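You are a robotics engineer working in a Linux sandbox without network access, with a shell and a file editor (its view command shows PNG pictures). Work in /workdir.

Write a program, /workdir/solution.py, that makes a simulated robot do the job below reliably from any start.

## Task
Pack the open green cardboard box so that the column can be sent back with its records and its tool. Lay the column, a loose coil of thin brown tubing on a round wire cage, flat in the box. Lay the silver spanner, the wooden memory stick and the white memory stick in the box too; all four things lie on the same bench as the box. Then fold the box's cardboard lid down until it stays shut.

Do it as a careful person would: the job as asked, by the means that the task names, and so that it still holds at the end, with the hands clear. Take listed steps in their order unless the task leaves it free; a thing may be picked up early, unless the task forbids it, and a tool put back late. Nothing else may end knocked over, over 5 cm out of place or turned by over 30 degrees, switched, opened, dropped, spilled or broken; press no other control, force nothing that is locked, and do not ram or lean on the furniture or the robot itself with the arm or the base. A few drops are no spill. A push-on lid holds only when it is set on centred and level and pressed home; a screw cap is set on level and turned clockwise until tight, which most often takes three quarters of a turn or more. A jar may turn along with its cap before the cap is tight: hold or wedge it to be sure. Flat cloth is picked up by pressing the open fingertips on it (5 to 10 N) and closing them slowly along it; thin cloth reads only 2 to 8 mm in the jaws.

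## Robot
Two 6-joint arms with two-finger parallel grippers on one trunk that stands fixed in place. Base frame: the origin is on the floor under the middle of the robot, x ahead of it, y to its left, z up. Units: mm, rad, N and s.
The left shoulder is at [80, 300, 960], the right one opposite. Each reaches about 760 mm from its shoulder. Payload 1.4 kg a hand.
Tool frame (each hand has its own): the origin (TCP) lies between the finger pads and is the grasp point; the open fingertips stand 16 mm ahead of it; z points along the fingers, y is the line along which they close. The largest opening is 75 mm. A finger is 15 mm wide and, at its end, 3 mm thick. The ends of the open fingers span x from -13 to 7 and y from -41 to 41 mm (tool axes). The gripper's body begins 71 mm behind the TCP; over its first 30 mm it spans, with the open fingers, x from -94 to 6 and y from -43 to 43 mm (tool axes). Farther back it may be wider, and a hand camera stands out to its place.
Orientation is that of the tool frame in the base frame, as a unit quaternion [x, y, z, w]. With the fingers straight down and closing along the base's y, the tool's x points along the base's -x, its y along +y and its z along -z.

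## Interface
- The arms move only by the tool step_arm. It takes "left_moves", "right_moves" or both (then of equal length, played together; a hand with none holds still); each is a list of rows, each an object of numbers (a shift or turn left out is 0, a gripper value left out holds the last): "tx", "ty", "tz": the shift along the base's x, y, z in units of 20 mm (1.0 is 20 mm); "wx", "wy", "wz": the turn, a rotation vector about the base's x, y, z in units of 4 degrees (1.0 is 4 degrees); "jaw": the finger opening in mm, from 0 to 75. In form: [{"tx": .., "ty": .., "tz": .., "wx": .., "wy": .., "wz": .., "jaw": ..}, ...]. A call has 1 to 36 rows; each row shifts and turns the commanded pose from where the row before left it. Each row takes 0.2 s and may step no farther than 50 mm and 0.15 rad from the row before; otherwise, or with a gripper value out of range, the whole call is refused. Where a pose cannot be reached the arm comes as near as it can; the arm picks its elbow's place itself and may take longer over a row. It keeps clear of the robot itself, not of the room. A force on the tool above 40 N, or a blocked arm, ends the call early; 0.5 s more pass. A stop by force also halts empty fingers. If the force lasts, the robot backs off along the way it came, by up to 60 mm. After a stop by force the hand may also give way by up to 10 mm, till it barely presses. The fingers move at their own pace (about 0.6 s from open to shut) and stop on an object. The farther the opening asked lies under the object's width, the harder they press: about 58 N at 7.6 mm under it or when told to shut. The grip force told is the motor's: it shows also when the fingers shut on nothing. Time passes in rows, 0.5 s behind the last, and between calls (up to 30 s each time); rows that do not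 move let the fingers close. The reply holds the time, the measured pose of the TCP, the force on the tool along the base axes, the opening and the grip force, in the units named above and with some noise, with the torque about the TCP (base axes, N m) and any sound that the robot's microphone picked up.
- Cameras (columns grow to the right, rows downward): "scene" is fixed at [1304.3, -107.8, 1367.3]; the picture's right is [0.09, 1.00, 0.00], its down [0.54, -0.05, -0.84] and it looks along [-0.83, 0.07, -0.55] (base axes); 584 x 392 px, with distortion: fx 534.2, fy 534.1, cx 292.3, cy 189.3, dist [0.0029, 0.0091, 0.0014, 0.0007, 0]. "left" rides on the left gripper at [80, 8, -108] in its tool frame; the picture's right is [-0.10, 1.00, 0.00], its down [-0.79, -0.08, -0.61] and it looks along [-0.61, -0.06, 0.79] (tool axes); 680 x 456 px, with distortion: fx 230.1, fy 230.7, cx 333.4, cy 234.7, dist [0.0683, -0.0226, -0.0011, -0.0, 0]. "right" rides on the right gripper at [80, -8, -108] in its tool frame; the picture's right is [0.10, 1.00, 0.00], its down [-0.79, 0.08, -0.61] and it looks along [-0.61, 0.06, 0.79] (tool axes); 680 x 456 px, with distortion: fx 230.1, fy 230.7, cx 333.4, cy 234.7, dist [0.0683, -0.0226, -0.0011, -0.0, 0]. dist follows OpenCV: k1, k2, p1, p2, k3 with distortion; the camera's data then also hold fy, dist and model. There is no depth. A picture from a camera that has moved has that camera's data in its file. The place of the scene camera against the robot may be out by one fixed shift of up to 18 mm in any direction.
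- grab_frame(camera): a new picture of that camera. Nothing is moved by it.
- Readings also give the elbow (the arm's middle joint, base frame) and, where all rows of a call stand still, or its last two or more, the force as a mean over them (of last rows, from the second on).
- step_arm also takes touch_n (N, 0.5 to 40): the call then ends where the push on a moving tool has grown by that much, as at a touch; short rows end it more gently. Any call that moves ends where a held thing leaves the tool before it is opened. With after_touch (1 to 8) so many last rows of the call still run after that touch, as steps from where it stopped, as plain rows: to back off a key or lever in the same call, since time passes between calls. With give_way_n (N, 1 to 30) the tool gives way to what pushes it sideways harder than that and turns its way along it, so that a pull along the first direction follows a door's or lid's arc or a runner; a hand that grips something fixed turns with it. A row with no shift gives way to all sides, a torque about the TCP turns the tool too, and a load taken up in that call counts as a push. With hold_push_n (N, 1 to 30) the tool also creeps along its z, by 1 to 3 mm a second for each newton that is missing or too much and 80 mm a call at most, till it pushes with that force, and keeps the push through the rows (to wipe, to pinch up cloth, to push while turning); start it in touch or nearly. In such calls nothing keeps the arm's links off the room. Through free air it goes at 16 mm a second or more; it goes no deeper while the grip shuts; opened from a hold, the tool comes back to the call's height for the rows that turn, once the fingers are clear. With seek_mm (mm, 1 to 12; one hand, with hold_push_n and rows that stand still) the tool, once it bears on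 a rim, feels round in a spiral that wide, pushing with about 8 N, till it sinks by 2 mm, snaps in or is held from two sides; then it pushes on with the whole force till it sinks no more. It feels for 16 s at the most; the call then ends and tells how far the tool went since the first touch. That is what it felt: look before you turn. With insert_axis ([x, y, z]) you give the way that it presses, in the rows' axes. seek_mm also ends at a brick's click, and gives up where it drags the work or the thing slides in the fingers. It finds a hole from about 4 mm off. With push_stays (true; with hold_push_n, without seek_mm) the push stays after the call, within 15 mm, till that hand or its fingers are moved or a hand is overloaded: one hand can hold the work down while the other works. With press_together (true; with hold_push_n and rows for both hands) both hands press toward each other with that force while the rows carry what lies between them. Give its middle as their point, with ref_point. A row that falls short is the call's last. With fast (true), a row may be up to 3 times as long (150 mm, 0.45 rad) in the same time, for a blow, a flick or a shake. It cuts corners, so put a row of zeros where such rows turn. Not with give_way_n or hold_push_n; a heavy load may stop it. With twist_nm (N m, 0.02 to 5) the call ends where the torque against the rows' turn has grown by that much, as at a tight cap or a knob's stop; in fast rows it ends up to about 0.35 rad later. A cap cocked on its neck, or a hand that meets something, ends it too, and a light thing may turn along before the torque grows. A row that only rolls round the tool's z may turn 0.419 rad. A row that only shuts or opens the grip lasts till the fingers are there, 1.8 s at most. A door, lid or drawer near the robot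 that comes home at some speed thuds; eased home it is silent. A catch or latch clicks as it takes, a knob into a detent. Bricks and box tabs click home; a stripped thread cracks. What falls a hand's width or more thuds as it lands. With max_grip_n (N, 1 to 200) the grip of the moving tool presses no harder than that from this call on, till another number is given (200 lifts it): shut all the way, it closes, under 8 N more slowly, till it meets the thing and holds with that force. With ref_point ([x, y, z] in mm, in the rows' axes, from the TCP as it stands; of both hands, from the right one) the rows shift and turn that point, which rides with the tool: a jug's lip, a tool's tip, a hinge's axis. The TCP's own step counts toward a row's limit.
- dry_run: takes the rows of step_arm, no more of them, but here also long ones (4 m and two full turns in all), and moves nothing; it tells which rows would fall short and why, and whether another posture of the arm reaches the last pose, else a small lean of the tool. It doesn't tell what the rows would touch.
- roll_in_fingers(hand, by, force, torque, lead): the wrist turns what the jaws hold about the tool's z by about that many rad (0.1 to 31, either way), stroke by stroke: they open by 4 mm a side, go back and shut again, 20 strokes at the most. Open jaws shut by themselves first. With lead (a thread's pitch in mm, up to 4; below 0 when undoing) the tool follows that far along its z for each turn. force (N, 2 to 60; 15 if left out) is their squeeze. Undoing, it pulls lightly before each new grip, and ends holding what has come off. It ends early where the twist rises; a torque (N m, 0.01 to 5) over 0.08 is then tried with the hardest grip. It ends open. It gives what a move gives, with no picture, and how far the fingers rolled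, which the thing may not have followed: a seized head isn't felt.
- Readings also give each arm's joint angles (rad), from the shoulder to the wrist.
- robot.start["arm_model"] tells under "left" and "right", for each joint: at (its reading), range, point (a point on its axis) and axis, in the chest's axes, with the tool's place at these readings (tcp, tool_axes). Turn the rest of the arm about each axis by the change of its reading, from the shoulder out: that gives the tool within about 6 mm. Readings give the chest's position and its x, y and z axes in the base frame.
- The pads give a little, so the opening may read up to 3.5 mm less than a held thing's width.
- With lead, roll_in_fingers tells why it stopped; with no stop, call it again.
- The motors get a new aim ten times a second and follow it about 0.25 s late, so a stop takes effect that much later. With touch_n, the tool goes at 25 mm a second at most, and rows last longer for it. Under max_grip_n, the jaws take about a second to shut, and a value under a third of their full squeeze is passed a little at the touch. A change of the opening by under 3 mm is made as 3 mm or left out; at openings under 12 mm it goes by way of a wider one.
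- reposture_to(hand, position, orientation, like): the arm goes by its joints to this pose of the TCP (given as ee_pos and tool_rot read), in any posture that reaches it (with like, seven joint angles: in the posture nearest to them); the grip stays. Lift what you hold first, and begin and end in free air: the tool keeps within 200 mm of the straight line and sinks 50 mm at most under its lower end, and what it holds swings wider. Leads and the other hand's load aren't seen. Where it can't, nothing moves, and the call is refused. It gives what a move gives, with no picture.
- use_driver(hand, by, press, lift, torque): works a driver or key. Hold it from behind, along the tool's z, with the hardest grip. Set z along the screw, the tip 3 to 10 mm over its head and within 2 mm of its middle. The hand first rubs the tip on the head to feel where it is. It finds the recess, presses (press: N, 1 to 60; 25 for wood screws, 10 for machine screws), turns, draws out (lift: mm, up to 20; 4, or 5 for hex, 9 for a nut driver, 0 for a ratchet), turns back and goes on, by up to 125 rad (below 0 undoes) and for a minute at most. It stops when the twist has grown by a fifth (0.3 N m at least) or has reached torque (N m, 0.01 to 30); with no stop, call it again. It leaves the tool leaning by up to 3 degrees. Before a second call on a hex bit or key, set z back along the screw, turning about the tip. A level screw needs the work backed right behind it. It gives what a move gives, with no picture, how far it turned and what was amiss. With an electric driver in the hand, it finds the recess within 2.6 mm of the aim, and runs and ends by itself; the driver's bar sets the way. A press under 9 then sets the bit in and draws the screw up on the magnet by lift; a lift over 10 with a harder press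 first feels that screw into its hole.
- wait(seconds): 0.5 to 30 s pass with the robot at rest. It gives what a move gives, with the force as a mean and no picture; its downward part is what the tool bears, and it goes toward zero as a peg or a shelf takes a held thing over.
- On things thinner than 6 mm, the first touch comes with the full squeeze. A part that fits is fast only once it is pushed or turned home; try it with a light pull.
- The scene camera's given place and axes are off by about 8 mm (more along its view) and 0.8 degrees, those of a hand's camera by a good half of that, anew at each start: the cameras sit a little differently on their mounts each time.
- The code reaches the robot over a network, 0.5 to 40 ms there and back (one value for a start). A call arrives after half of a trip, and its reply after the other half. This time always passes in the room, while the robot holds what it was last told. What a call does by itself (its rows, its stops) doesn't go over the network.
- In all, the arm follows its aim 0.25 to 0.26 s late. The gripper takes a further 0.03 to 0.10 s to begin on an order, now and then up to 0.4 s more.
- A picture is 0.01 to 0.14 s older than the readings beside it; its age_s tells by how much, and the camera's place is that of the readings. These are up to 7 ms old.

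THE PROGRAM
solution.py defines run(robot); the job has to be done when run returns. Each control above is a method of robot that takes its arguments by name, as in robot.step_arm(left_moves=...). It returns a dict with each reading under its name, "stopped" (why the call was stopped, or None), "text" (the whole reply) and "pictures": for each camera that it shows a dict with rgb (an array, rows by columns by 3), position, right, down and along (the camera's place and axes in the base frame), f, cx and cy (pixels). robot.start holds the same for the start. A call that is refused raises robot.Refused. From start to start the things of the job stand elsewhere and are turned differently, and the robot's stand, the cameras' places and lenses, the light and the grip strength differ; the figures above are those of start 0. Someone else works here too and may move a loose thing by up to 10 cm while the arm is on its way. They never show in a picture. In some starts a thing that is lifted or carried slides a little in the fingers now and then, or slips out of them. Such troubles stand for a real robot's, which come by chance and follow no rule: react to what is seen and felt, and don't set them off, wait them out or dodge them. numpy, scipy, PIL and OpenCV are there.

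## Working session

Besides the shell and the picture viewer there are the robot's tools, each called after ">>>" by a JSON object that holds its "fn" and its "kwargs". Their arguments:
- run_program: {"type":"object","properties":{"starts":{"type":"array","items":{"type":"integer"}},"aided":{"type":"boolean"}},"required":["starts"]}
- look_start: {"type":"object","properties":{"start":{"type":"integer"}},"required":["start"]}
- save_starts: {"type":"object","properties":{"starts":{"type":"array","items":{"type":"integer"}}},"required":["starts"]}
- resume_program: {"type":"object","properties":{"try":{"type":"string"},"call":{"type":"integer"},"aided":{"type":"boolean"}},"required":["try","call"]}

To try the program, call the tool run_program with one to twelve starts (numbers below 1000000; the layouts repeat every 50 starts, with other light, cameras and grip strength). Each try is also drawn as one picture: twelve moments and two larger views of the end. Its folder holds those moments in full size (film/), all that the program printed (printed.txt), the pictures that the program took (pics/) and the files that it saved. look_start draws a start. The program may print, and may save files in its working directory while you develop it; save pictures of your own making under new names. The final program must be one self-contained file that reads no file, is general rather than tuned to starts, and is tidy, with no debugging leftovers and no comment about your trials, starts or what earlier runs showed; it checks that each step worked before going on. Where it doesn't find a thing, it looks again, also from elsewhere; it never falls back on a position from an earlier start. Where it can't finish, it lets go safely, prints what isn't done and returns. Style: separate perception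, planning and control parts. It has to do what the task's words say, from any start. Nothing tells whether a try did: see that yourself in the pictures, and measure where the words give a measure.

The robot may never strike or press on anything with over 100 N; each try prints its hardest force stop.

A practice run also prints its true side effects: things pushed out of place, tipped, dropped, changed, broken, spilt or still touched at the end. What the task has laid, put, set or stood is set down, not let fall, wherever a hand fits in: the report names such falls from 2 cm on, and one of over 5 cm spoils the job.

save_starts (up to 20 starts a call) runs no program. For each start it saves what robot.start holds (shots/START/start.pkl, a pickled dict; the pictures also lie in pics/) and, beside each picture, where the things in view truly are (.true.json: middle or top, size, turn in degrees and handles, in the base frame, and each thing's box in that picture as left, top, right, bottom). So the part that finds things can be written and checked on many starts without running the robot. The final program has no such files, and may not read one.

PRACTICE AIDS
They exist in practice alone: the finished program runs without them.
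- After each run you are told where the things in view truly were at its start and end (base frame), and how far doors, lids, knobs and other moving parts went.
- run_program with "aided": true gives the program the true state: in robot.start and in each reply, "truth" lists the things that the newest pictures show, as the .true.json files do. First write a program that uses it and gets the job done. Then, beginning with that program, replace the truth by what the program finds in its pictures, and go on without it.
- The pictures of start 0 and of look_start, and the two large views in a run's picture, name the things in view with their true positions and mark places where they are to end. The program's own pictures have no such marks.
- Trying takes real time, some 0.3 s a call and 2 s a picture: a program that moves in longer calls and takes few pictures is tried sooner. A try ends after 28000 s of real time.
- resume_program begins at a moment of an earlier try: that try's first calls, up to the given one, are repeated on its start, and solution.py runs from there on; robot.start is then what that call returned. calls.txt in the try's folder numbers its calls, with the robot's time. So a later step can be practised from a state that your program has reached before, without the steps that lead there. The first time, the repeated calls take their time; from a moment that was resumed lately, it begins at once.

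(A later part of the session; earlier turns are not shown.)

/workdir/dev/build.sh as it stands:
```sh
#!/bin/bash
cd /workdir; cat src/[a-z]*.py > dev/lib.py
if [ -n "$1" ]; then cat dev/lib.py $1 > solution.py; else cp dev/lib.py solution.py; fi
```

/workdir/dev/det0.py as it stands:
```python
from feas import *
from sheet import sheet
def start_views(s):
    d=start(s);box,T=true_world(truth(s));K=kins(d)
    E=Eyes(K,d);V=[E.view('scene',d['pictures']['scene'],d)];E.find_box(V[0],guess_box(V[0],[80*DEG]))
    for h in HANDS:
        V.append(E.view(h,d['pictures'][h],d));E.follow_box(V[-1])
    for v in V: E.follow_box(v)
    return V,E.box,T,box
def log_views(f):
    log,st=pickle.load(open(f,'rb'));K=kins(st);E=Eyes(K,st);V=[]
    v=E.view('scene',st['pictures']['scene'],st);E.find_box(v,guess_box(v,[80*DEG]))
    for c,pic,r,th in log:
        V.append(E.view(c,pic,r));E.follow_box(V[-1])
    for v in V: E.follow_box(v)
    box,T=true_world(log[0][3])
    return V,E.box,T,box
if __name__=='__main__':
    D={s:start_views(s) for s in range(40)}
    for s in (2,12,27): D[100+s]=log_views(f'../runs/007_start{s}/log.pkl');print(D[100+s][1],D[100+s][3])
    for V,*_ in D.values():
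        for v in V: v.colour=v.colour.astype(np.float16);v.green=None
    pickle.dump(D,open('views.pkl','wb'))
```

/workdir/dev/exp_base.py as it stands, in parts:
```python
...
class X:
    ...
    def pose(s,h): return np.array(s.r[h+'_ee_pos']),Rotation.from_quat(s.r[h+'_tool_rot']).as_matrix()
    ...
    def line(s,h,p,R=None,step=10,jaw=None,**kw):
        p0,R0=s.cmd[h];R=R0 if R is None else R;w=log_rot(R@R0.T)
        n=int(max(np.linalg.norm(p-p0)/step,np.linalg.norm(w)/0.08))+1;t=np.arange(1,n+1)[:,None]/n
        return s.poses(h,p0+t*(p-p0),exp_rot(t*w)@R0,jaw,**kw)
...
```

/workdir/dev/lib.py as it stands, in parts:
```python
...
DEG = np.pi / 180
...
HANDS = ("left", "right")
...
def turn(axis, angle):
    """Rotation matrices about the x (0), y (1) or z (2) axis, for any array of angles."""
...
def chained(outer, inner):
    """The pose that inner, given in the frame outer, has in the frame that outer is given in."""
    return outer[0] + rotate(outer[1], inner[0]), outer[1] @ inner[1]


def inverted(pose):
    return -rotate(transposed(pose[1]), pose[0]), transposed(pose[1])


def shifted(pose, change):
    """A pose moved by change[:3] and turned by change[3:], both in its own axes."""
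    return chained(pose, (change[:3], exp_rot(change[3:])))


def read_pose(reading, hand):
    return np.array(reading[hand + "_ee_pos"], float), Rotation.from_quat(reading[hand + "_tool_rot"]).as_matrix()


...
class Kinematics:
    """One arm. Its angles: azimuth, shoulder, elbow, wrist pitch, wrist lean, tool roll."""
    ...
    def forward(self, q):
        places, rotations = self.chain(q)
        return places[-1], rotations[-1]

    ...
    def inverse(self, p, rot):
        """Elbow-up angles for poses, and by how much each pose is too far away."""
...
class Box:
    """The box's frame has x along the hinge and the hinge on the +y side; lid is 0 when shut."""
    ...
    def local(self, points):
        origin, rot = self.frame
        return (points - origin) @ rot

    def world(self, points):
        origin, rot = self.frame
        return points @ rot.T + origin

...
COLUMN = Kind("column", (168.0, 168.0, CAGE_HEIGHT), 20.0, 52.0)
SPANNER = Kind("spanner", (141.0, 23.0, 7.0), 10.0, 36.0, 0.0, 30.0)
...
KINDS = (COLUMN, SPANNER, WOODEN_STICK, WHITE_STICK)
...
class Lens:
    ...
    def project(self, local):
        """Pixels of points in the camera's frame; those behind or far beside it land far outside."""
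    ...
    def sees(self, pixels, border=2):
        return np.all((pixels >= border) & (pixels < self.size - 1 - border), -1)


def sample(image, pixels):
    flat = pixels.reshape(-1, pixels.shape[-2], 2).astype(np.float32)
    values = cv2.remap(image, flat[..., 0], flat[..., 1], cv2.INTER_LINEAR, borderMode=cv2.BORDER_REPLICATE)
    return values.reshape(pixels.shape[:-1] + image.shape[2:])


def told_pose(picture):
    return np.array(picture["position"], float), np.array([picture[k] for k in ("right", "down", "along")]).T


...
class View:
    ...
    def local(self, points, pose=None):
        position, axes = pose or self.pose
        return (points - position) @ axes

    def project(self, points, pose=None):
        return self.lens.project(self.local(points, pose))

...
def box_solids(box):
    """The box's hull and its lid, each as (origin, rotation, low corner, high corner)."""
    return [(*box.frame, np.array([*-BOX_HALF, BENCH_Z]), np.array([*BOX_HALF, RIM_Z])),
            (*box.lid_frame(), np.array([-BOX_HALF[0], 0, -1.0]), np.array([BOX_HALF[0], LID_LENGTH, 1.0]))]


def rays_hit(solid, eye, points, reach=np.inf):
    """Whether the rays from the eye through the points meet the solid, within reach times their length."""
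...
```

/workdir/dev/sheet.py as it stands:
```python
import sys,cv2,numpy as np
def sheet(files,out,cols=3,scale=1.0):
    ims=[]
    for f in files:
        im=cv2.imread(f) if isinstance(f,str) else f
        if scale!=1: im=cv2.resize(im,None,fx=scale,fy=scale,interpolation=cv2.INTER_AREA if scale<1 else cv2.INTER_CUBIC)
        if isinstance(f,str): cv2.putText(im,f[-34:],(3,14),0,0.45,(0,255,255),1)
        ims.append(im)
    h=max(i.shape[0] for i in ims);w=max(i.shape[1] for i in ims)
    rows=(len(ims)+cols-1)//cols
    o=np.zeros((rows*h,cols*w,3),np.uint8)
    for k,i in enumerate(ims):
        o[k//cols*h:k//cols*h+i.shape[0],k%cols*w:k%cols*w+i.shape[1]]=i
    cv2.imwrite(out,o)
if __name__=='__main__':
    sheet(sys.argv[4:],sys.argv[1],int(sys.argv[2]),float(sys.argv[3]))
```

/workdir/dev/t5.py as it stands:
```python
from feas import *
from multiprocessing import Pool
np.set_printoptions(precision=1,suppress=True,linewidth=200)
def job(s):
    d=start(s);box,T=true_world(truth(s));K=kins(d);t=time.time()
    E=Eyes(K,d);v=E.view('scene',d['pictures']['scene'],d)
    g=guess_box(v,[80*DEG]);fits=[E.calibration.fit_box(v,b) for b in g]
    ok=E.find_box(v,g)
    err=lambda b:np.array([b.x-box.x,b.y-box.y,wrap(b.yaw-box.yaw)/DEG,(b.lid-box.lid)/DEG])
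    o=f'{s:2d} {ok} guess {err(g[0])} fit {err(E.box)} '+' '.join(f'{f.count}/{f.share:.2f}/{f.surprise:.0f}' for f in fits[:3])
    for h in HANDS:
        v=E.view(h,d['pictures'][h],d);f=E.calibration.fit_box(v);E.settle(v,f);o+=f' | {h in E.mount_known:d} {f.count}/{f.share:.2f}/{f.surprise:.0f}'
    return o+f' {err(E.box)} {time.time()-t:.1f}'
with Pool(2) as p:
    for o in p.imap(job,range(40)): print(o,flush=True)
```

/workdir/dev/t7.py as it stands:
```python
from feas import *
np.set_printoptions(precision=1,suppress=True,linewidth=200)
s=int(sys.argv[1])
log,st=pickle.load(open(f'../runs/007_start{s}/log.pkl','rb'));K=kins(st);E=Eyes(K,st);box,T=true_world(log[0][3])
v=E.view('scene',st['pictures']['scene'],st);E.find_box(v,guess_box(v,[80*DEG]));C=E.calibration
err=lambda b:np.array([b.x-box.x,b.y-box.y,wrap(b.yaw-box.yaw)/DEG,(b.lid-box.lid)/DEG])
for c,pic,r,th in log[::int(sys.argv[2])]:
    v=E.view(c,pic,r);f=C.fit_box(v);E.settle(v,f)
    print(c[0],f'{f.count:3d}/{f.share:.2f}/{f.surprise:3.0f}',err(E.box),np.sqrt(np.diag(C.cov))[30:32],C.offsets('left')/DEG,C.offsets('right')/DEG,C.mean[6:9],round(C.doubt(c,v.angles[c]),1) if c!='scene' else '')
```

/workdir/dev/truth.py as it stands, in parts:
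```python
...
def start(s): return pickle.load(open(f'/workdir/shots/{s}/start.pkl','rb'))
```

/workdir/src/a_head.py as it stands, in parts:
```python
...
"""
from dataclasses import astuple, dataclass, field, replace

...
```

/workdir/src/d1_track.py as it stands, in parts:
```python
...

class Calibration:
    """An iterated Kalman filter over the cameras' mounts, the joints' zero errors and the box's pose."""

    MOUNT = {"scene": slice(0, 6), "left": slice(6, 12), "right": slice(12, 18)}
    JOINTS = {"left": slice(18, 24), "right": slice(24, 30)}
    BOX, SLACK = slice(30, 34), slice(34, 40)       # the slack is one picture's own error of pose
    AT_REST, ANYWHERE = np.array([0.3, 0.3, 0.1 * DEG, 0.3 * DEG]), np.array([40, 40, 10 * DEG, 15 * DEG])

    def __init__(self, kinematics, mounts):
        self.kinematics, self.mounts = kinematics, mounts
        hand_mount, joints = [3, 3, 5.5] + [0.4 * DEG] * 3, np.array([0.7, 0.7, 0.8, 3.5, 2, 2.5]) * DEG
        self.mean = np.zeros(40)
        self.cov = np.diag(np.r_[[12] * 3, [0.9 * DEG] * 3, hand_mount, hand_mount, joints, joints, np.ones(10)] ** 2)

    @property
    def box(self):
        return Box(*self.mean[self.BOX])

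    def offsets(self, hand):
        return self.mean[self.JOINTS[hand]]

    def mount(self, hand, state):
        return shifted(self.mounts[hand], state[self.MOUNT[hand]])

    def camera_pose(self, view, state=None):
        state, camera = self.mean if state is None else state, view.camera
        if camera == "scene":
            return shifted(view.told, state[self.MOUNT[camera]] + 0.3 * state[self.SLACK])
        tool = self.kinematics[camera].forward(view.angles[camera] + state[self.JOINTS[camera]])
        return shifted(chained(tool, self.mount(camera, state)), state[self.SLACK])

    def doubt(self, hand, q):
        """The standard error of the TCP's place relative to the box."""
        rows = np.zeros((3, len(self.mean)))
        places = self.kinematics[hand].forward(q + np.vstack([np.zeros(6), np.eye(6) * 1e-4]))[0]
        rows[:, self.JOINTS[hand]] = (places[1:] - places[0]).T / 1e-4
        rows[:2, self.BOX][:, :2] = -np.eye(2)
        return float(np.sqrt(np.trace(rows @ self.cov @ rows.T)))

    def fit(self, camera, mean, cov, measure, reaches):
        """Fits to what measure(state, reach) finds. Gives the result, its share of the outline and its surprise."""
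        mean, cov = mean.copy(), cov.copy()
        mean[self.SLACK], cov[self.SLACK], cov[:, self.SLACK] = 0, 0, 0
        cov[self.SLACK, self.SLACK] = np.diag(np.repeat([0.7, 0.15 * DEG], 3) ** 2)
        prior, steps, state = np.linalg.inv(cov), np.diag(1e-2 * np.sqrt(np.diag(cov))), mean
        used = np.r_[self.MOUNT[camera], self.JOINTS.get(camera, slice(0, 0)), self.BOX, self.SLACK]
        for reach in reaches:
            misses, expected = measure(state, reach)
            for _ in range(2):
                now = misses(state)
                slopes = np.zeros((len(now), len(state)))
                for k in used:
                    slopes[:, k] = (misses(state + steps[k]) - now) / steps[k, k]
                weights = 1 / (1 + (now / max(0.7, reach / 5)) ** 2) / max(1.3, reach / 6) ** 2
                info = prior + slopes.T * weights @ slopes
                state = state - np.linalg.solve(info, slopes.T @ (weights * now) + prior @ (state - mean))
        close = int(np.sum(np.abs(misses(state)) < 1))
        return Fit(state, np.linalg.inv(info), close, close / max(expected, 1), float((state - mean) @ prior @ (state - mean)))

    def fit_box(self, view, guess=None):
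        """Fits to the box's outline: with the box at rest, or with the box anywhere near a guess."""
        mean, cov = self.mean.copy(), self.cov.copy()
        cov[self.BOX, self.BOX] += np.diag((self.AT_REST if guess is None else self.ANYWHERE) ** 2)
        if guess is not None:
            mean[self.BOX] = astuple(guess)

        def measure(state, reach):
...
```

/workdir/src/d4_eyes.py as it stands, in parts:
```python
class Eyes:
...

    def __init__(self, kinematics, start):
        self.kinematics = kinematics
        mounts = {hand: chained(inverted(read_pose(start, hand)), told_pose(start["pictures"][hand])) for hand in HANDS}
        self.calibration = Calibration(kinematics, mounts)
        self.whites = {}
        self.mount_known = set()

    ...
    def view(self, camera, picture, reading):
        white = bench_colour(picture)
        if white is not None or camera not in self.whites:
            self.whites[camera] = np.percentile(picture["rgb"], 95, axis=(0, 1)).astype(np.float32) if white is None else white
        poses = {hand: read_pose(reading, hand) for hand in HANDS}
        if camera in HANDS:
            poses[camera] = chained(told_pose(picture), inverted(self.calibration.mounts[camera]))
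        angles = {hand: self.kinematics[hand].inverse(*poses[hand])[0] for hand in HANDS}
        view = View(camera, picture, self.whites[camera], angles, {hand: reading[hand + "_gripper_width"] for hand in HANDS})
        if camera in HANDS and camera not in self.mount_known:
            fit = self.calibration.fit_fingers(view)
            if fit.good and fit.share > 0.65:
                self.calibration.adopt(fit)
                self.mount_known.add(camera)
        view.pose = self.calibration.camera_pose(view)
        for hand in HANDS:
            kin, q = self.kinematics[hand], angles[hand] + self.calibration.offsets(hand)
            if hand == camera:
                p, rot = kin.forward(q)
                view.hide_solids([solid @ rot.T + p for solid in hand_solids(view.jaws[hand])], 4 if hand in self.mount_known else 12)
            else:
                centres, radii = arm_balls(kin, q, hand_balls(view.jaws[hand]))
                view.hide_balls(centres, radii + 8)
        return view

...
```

```bash
cd /workdir; python - <<'EOF'
p='/workdir/src/d1_track.py';s=open(p).read()
i=s.index('class Calibration:');j=s.index('    def fit(self')
s=s[:i]+'''class Calibration:
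    """An iterated Kalman filter over the cameras' mounts, the arms' errors and the box's pose."""

    MOUNT = {"scene": slice(0, 6), "left": slice(6, 12), "right": slice(12, 18)}
    ARM = {"left": slice(18, 27), "right": slice(27, 36)}   # the joints' zero errors, then the TCP's error at the start
    BOX, SLACK = slice(36, 40), slice(40, 46)               # the slack is one picture's own error of pose
    AT_REST, ANYWHERE = np.array([0.3, 0.3, 0.1 * DEG, 0.3 * DEG]), np.array([40, 40, 10 * DEG, 15 * DEG])

    def __init__(self, start):
        chest = np.array(start["chest position"])
        self.nominal = {hand: Kinematics(start["arm_model"][hand], chest) for hand in HANDS}
        self.first_poses = {hand: read_pose(start, hand) for hand in HANDS}
        self.first_angles = {hand: self.nominal[hand].inverse(*self.first_poses[hand])[0] for hand in HANDS}
        self.mounts = {hand: chained(inverted(self.first_poses[hand]), told_pose(start["pictures"][hand])) for hand in HANDS}
        mount, arm = [3, 3, 5.5] + [0.4 * DEG] * 3, [*np.array([0.6, 0.6, 0.7, 3.5, 2, 2.5]) * DEG, 5, 7, 3]
        self.mean = np.zeros(46)
        self.cov = np.diag(np.r_[[12] * 3, [0.9 * DEG] * 3, mount, mount, arm, arm, np.ones(10)] ** 2)

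    @property
    def box(self):
        return Box(*self.mean[self.BOX])

    def offsets(self, hand):
        """True angles less read ones."""
        return self.mean[self.ARM[hand]][:6]

    def base_shift(self, hand, state):
        errors = state[self.ARM[hand]]
        return self.first_poses[hand][0] + errors[6:] - self.nominal[hand].forward(self.first_angles[hand] + errors[:6])[0]

    def kinematics(self, hand):
        """The arm as it truly stands; it goes with true angles."""
        true = copy(self.nominal[hand])
        true.base = true.base + self.base_shift(hand, self.mean)
        true.low, true.high = true.low + self.offsets(hand), true.high + self.offsets(hand)
        return true

    def tool_pose(self, hand, read_angles, state):
        p, rot = self.nominal[hand].forward(read_angles + state[self.ARM[hand]][:6])
        return p + self.base_shift(hand, state), rot

    def mount(self, hand, state):
        return shifted(self.mounts[hand], state[self.MOUNT[hand]])

    def camera_pose(self, view, state=None):
        state, camera = self.mean if state is None else state, view.camera
        if camera == "scene":
            return shifted(view.told, state[self.MOUNT[camera]] + 0.3 * state[self.SLACK])
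        return shifted(chained(self.tool_pose(camera, view.angles[camera], state), self.mount(camera, state)), state[self.SLACK])

    def doubt(self, hand, read_angles):
        """The standard error of the TCP's place relative to the box."""
        def place(state):
            return Box(*state[self.BOX]).local(self.tool_pose(hand, read_angles, state)[0])

        slopes = np.array([place(self.mean + step) - place(self.mean) for step in np.eye(len(self.mean)) * 1e-4]) / 1e-4
        return float(np.sqrt(np.trace(slopes.T @ self.cov @ slopes)))

'''+s[j:]
s=s.replace('self.JOINTS.get(','self.ARM.get(')
open(p,'w').write(s)
p='/workdir/src/d4_eyes.py';s=open(p).read()
s=s.replace('''    def __init__(self, kinematics, start):
        self.kinematics = kinematics
        mounts = {hand: chained(inverted(read_pose(start, hand)), told_pose(start["pictures"][hand])) for hand in HANDS}
        self.calibration = Calibration(kinematics, mounts)
''','''    def __init__(self, start):
        self.calibration = Calibration(start)
''').replace('self.kinematics[hand].inverse','self.calibration.nominal[hand].inverse').replace('kin, q = self.kinematics[hand],','kin, q = self.calibration.kinematics(hand),')
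open(p,'w').write(s)
p='/workdir/src/a_head.py';s=open(p).read()
s=s.replace('from dataclasses','from copy import copy\nfrom dataclasses');open(p,'w').write(s)
EOF
cd dev; ./build.sh; sed -i 's/Eyes(K,/Eyes(/' *.py; sed -i 's/C.mean\[6:9\]/C.base_shift("left",C.mean),C.base_shift("right",C.mean)/' t7.py; python t7.py 2 4;python t7.py 27 4;python t7.py 12 4; python det0.py;  OMP_NUM_THREADS=1 python t5.py | cut -c1-3,60- | awk '{print $(NF-5),$(NF-4),$(NF-3),$(NF-2),$(NF-1)}' | paste - - - -
```

```text
s 228/1.00/  0 [ 8.3  4.9 -0.5  0.8] [0.1 0. ] [0. 0. 0. 0. 0. 0.] [0. 0. 0. 0. 0. 0.] [0. 0. 0.] [-0.  0.  0.] 
l 133/0.99/  2 [ 3.6 -1.  -0.2  0.8] [0.1 0. ] [ 0.  -0.1 -0.1 -3.9  0.2  0.3] [0. 0. 0. 0. 0. 0.] [-16.2   1.7  -0.2] [-0.  0.  0.] 2.5
l 119/0.95/  1 [ 1.9 -1.7 -0.5  0.8] [0.1 0. ] [ 0.2 -0.2 -0.1 -3.7  0.1  0.7] [0. 0. 0. 0. 0. 0.] [-15.2   0.8  -0.5] [-0.  0.  0.] 2.2
l 166/0.92/  5 [ 2.7 -1.4 -0.3  0.8] [0.1 0. ] [ 0.1 -0.3 -0.2 -3.3  0.   0.6] [0. 0. 0. 0. 0. 0.] [-14.1   0.8  -0.7] [-0.  0.  0.] 2.0
l 133/0.85/  3 [ 2.6 -1.2 -0.4  0.6] [0.1 0. ] [ 0.1 -0.2 -0.2 -3.4 -0.1  0.5] [0. 0. 0. 0. 0. 0.] [-14.6   0.6   0.2] [-0.  0.  0.] 1.8
l 169/0.98/  1 [ 1.7 -1.  -0.5  0.6] [0.1 0. ] [ 0.2 -0.3 -0.4 -3.1 -0.   0.6] [0. 0. 0. 0. 0. 0.] [-14.3   0.3  -1.3] [-0.  0.  0.] 1.8
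r  55/0.83/  1 [ 1.6 -0.5 -0.6  0.6] [0. 0.] [ 0.2 -0.3 -0.4 -3.1 -0.   0.6] [ 0.   0.1  0.1  2.6  0.6 -0.3] [-14.4   1.   -1.2] [11.4  1.2 -1.7] 3.5
r 156/0.93/  2 [ 2.  -0.1 -0.5  0.3] [0. 0.] [ 0.2 -0.3 -0.4 -3.  -0.   0.6] [-0.1 -0.2  0.1  3.3  0.8 -0.2] [-14.2   0.8  -1.4] [14.2  1.9 -2. ] 1.9
r 105/0.65/  4 [ 2.2 -0.5 -0.5  0.5] [0. 0.] [ 0.2 -0.3 -0.4 -3.1 -0.   0.6] [ 0.1 -0.1 -0.2  3.2  0.9 -0.1] [-13.9   0.9  -1.3] [11.7  1.5 -4.1] 1.6
r 151/0.78/  5 [ 2.3 -0.7 -0.5  0.5] [0. 0.] [ 0.2 -0.3 -0.4 -3.1 -0.   0.6] [-0.  -0.  -0.3  3.6  0.7 -0.3] [-14.1   0.6  -1.3] [13.4  1.5 -4.1] 1.6
r 133/0.66/  5 [ 2.4 -0.2 -0.4  0.6] [0. 0.] [ 0.3 -0.3 -0.4 -3.1 -0.1  0.6] [-0.1 -0.  -0.3  3.6  0.6 -0.5] [-14.3   0.3  -1.3] [13.2  1.9 -4.2] 1.4
r 160/0.96/  2 [ 2.5  0.1 -0.4  0.6] [0. 0.] [ 0.3 -0.3 -0.4 -3.1 -0.1  0.6] [-0.1 -0.1 -0.3  3.7  0.7 -0.5] [-14.2   0.4  -1.2] [13.4  2.  -4.2] 1.4
s 155/0.86/  0 [5.1 1.1 1.  0.5] [0.1 0. ] [0. 0. 0. 0. 0. 0.] [0. 0. 0. 0. 0. 0.] [0. 0. 0.] [0. 0. 0.] 
l 151/0.97/  4 [1.9 7.9 1.  0.9] [0.1 0. ] [-0.   0.2  0.2  4.1 -2.1 -0.2] [0. 0. 0. 0. 0. 0.] [18.4  2.5 -4.2] [0. 0. 0.] 6.1
l 180/0.95/  1 [2.9 9.3 0.9 0.9] [0.1 0. ] [ 0.   0.1  0.1  4.5 -2.   0.2] [0. 0. 0. 0. 0. 0.] [19.3  2.7 -5. ] [0. 0. 0.] 3.6
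l 153/0.97/  3 [ 2.2 10.   1.   0.8] [0.1 0. ] [-0.   0.1 -0.1  4.8 -2.   0.2] [0. 0. 0. 0. 0. 0.] [19.3  2.6 -5.7] [0. 0. 0.] 3.1
l 174/0.95/  1 [2.  9.9 0.9 0.6] [0.1 0. ] [ 0.   0.  -0.1  4.9 -1.9  0.3] [0. 0. 0. 0. 0. 0.] [19.3  2.5 -5.8] [0. 0. 0.] 3.0
l 124/0.96/  0 [2.7 8.9 0.6 0.6] [0.1 0. ] [ 0.2  0.  -0.2  4.8 -1.7  0.5] [0. 0. 0. 0. 0. 0.] [18.6  2.5 -4. ] [0. 0. 0.] 1.4
r  49/1.00/  2 [0.6 5.4 0.4 0.6] [0. 0.] [ 0.   0.  -0.2  4.8 -1.7  0.5] [ 0.   0.1  0.1  2.9 -0.1 -0.8] [17.1  0.3 -4. ] [13.7  4.2 -1.1] 4.6
r 160/0.96/  6 [-0.3  5.8  0.3  0.6] [0. 0.] [-0.1  0.  -0.2  4.8 -1.7  0.5] [ 0.3  0.1  0.1  4.1 -0.2 -0.4] [16.8  1.7 -4. ] [18.6  1.2 -1.7] 1.9
r 141/0.95/  4 [-0.4  6.2  0.2  0.8] [0. 0.] [-0.1  0.  -0.2  4.8 -1.7  0.5] [ 0.4 -0.3  0.   4.6 -0.2 -0.3] [16.9  2.3 -4. ] [19.2  0.3 -3.5] 2.1
r 144/0.89/  2 [-0.1  6.2  0.2  1. ] [0. 0.] [-0.1  0.  -0.2  4.8 -1.7  0.5] [ 0.4 -0.3  0.2  4.4 -0.1 -0.3] [17.   2.2 -4. ] [19.6  0.6 -2.4] 1.8
r 189/0.93/  3 [0.1 6.1 0.2 0.7] [0. 0.] [-0.1  0.  -0.2  4.8 -1.7  0.5] [ 0.4 -0.2 -0.1  4.6 -0.  -0.3] [17.1  2.2 -4. ] [18.5  0.4 -3.1] 2.1
r 133/0.80/  1 [0.2 6.1 0.1 0.8] [0. 0.] [-0.1  0.  -0.2  4.8 -1.7  0.5] [ 0.4 -0.2 -0.1  4.6 -0.  -0.3] [17.2  2.2 -4. ] [18.3  0.5 -3.1] 1.5
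s 177/0.97/  0 [ 4.4 -9.2  0.3  0.2] [0.1 0. ] [0. 0. 0. 0. 0. 0.] [0. 0. 0. 0. 0. 0.] [-0.  0.  0.] [0. 0. 0.] 
l 124/0.99/  2 [ 1.6 -4.7  0.2  0.5] [0.1 0. ] [-0.1 -0.1  0.1  0.6 -0.3  1.8] [0. 0. 0. 0. 0. 0.] [ 3.4 -3.4 -2.2] [0. 0. 0.] 2.3
l  93/0.94/  0 [ 0.9 -5.   0.1  0.6] [0.1 0. ] [ 0.  -0.1  0.1  0.7 -0.3  1.9] [0. 0. 0. 0. 0. 0.] [ 3.7 -3.9 -2. ] [0. 0. 0.] 2.2
l 131/0.96/  3 [ 0.8 -5.4  0.   1.1] [0.1 0. ] [ 0.  -0.   0.2  0.7 -0.5  2. ] [0. 0. 0. 0. 0. 0.] [ 4.4 -4.6 -0.3] [0. 0. 0.] 2.0
l 167/0.94/  3 [ 1.  -4.9  0.2  0.9] [0.1 0. ] [-0.1 -0.   0.1  0.9 -0.7  1.9] [0. 0. 0. 0. 0. 0.] [ 4.9 -5.  -0.1] [0. 0. 0.] 1.7
l 174/0.97/  2 [ 1.1 -4.7  0.1  0.8] [0.1 0. ] [-0.  -0.1  0.1  0.9 -0.7  1.9] [0. 0. 0. 0. 0. 0.] [ 4.5 -4.9 -0.4] [0. 0. 0.] 1.4
r  73/0.88/  3 [ 0.1 -3.3  0.1  0.8] [0. 0.] [-0.  -0.1  0.   0.9 -0.7  1.8] [-0.2 -0.  -0.  -0.1 -0.6  3.8] [ 3.6 -3.6 -0.5] [ 0.7 -5.2 -0.6] 4.5
r 142/0.99/  2 [ 0.7 -3.5  0.   0.8] [0. 0.] [-0.1 -0.1  0.   0.9 -0.7  1.9] [ 0.1 -0.  -0.3  0.1 -0.7  4.2] [ 4.4 -3.3 -0.5] [-1.4 -7.  -1.8] 3.2
r 163/0.98/  1 [ 0.7 -4.  -0.   0.7] [0. 0.] [-0.1 -0.1  0.   0.9 -0.7  1.9] [ 0.1 -0.1 -0.3  0.1 -0.7  4.3] [ 4.6 -3.5 -0.5] [-1.6 -6.9 -2.6] 2.1
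r 204/0.99/  7 [ 0.3 -3.2  0.1  0.4] [0. 0.] [-0.  -0.1  0.   0.9 -0.7  1.9] [-0.2 -0.5 -0.1  0.6 -1.1  3.7] [ 3.7 -3.6 -0.5] [ 1.9 -6.9 -3.4] 1.8
r 136/0.99/  4 [ 0.5 -2.9  0.1  0.3] [0. 0.] [-0.  -0.1  0.   0.9 -0.7  1.9] [-0.2 -0.6  0.   0.6 -0.8  3.7] [ 3.8 -3.6 -0.5] [ 2.8 -6.1 -2.4] 1.9
r 188/0.90/  6 [ 0.4 -2.5  0.1  0.1] [0. 0.] [ 0.  -0.1  0.   0.9 -0.7  1.9] [-0.3 -0.5 -0.   0.8 -0.9  3.4] [ 3.5 -3.7 -0.6] [ 3.7 -5.9 -2.3] 2.0
Box(x=np.float64(578.640893915102), y=np.float64(3.475509864625147), yaw=np.float64(1.5673942411467794), lid=np.float64(1.391197933278234)) Box(x=576.0, y=3.0, yaw=1.5707963267948966, lid=1.3945180723434694)
Box(x=np.float64(557.6373503466733), y=np.float64(26.256870026591837), yaw=np.float64(0.05814165743212048), lid=np.float64(1.395313059094004)) Box(x=557.0, y=28.0, yaw=0.05235987755982989, lid=1.3945180723434694)
Box(x=np.float64(535.6808732657564), y=np.float64(61.13379096240397), yaw=np.float64(-1.4948674440532266), lid=np.float64(1.4047814485520467)) Box(x=536.0, y=55.0, yaw=-1.5009831567151235, lid=1.3945180723434694)
64/0.98/1 [-0.8 -3.9 0.1 0.6]	54/0.90/3 [0.1 2.6 0.8 0.3]	[ 0.8 0.8 -0.3 0.7]	[ 0.6 -3.3 0. 0.1]
[ 0.7 -0.6 -0.6 0.4]	32/0.94/1 [-5.1 2.3 -0.3 0.8]	[ 0.5 -0.4 -0.1 0.9]	43/0.67/2 [-0.3 -0.3 -0.2 0.6]
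0/0.00/0 [-2.8 -5.8 -0.4 0.2]	57/0.93/1 [-0.6 2.7 -0.3 -0.5]	52/0.69/2 [-0. 0.1 -0.5 0.5]	82/0.92/2 [-1.3 -0.2 -0.4 1.4]
75/0.89/3 [-0.8 -2.3 0.4 0.1]	[ 1.7 -1. -0.6 0.4]	[1.9 7.2 0. 0. ]	43/0.80/3 [0.6 4.9 0.2 0.2]
108/1.00/3 [-3. 1.7 -0.5 0.3]	[ 2.4 -2.6 0.5 1.1]	[ 1.9 -2. 0.6 0.6]	37/0.90/1 [-4.8 -2.5 1.2 0.6]
[ 5.3 1. -0.3 0.1]	72/0.95/2 [1.3 0.7 0. 0.5]	52/0.98/1 [-0.6 0.6 0.2 0.4]	[ 0.7 -3.4 -0.7 -0.2]
94/0.99/2 [0.6 0.1 0.4 0.7]	64/0.97/1 [-1.1 -0.1 0.3 -0.1]	52/0.95/1 [-0.9 1.7 0.3 -0.2]	49/1.00/2 [-0.1 5. 0.5 0.5]
0/0.00/0 [-1.9 9.8 -0.2 0.4]	[ 1.7 0.7 0.5 -0.4]	35/0.95/0 [-1.8 -1.2 -0.2 0.3]	[ 0.9 -5.7 0. 0.7]
[ 0.8 0.1 -0.2 -0.4]	74/0.93/3 [-0.1 -1.6 -0.5 0.4]	[ 1.4 0.7 -0.4 0.4]	[ 0.9 2.3 -0.3 0.1]
64/0.97/2 [-0. 4.4 0.1 0.4]	[ 1.8 -4.1 -0.4 -0.1]	[ 1.5 -2.6 -0.6 0.5]	[ 7.2 -0.5 -0.6 0.7]
```

```bash
cd /workdir/dev; cat > t6.py <<'EOF'
from det0 import *
D=pickle.load(open('views.pkl','rb'))
ims=[]
for s in (102,112,127):
    V,box,T,tb=D[s];row=[]
    for k in KINDS:
        t=T[k];c=box.world(tb.local(t.centre));yaw=t.yaw+box.yaw-tb.yaw
        L=100 if k is COLUMN else 80 if k is SPANNER else 40
        n=400;g=np.linspace(-L,L,n);P=np.stack([*np.meshgrid(g,g),np.zeros((n,n))],-1)@turn(2,yaw).T+c
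        if k is not COLUMN:P[...,2]=750+k.size[2]*.8
        best=None
        for v in V:
            if v.camera=='scene':continue
            u=v.project(P);ok=(v.lens.sees(u)&(sample(v.hidden,u)==0)&~rays_hit(box_solids(box)[0],v.pose[0],P,1)&~rays_hit(box_solids(box)[1],v.pose[0],P,1))
            sh=(v.pose[0][2]-750)/np.linalg.norm(v.pose[0]-c)**2*ok[100:300].mean()**4
            if best is None or sh>best[0]:best=(sh,v,u)
        im=np.clip(sample(best[1].colour.astype(np.float32),best[2])[:,:,::-1]*210,0,255).astype(np.uint8)
        for x in range(-L,L,10): cv2.line(im,(int((x+L)/2/L*n),0),(int((x+L)/2/L*n),8+8*(x==0)),(0,0,255));cv2.line(im,(0,int((x+L)/2/L*n)),(8+8*(x==0),int((x+L)/2/L*n)),(0,0,255))
        ims.append(im)
sheet(ims,'../view/a.png',4,1)
EOF
python t6.py
```

```text
(no output)
```

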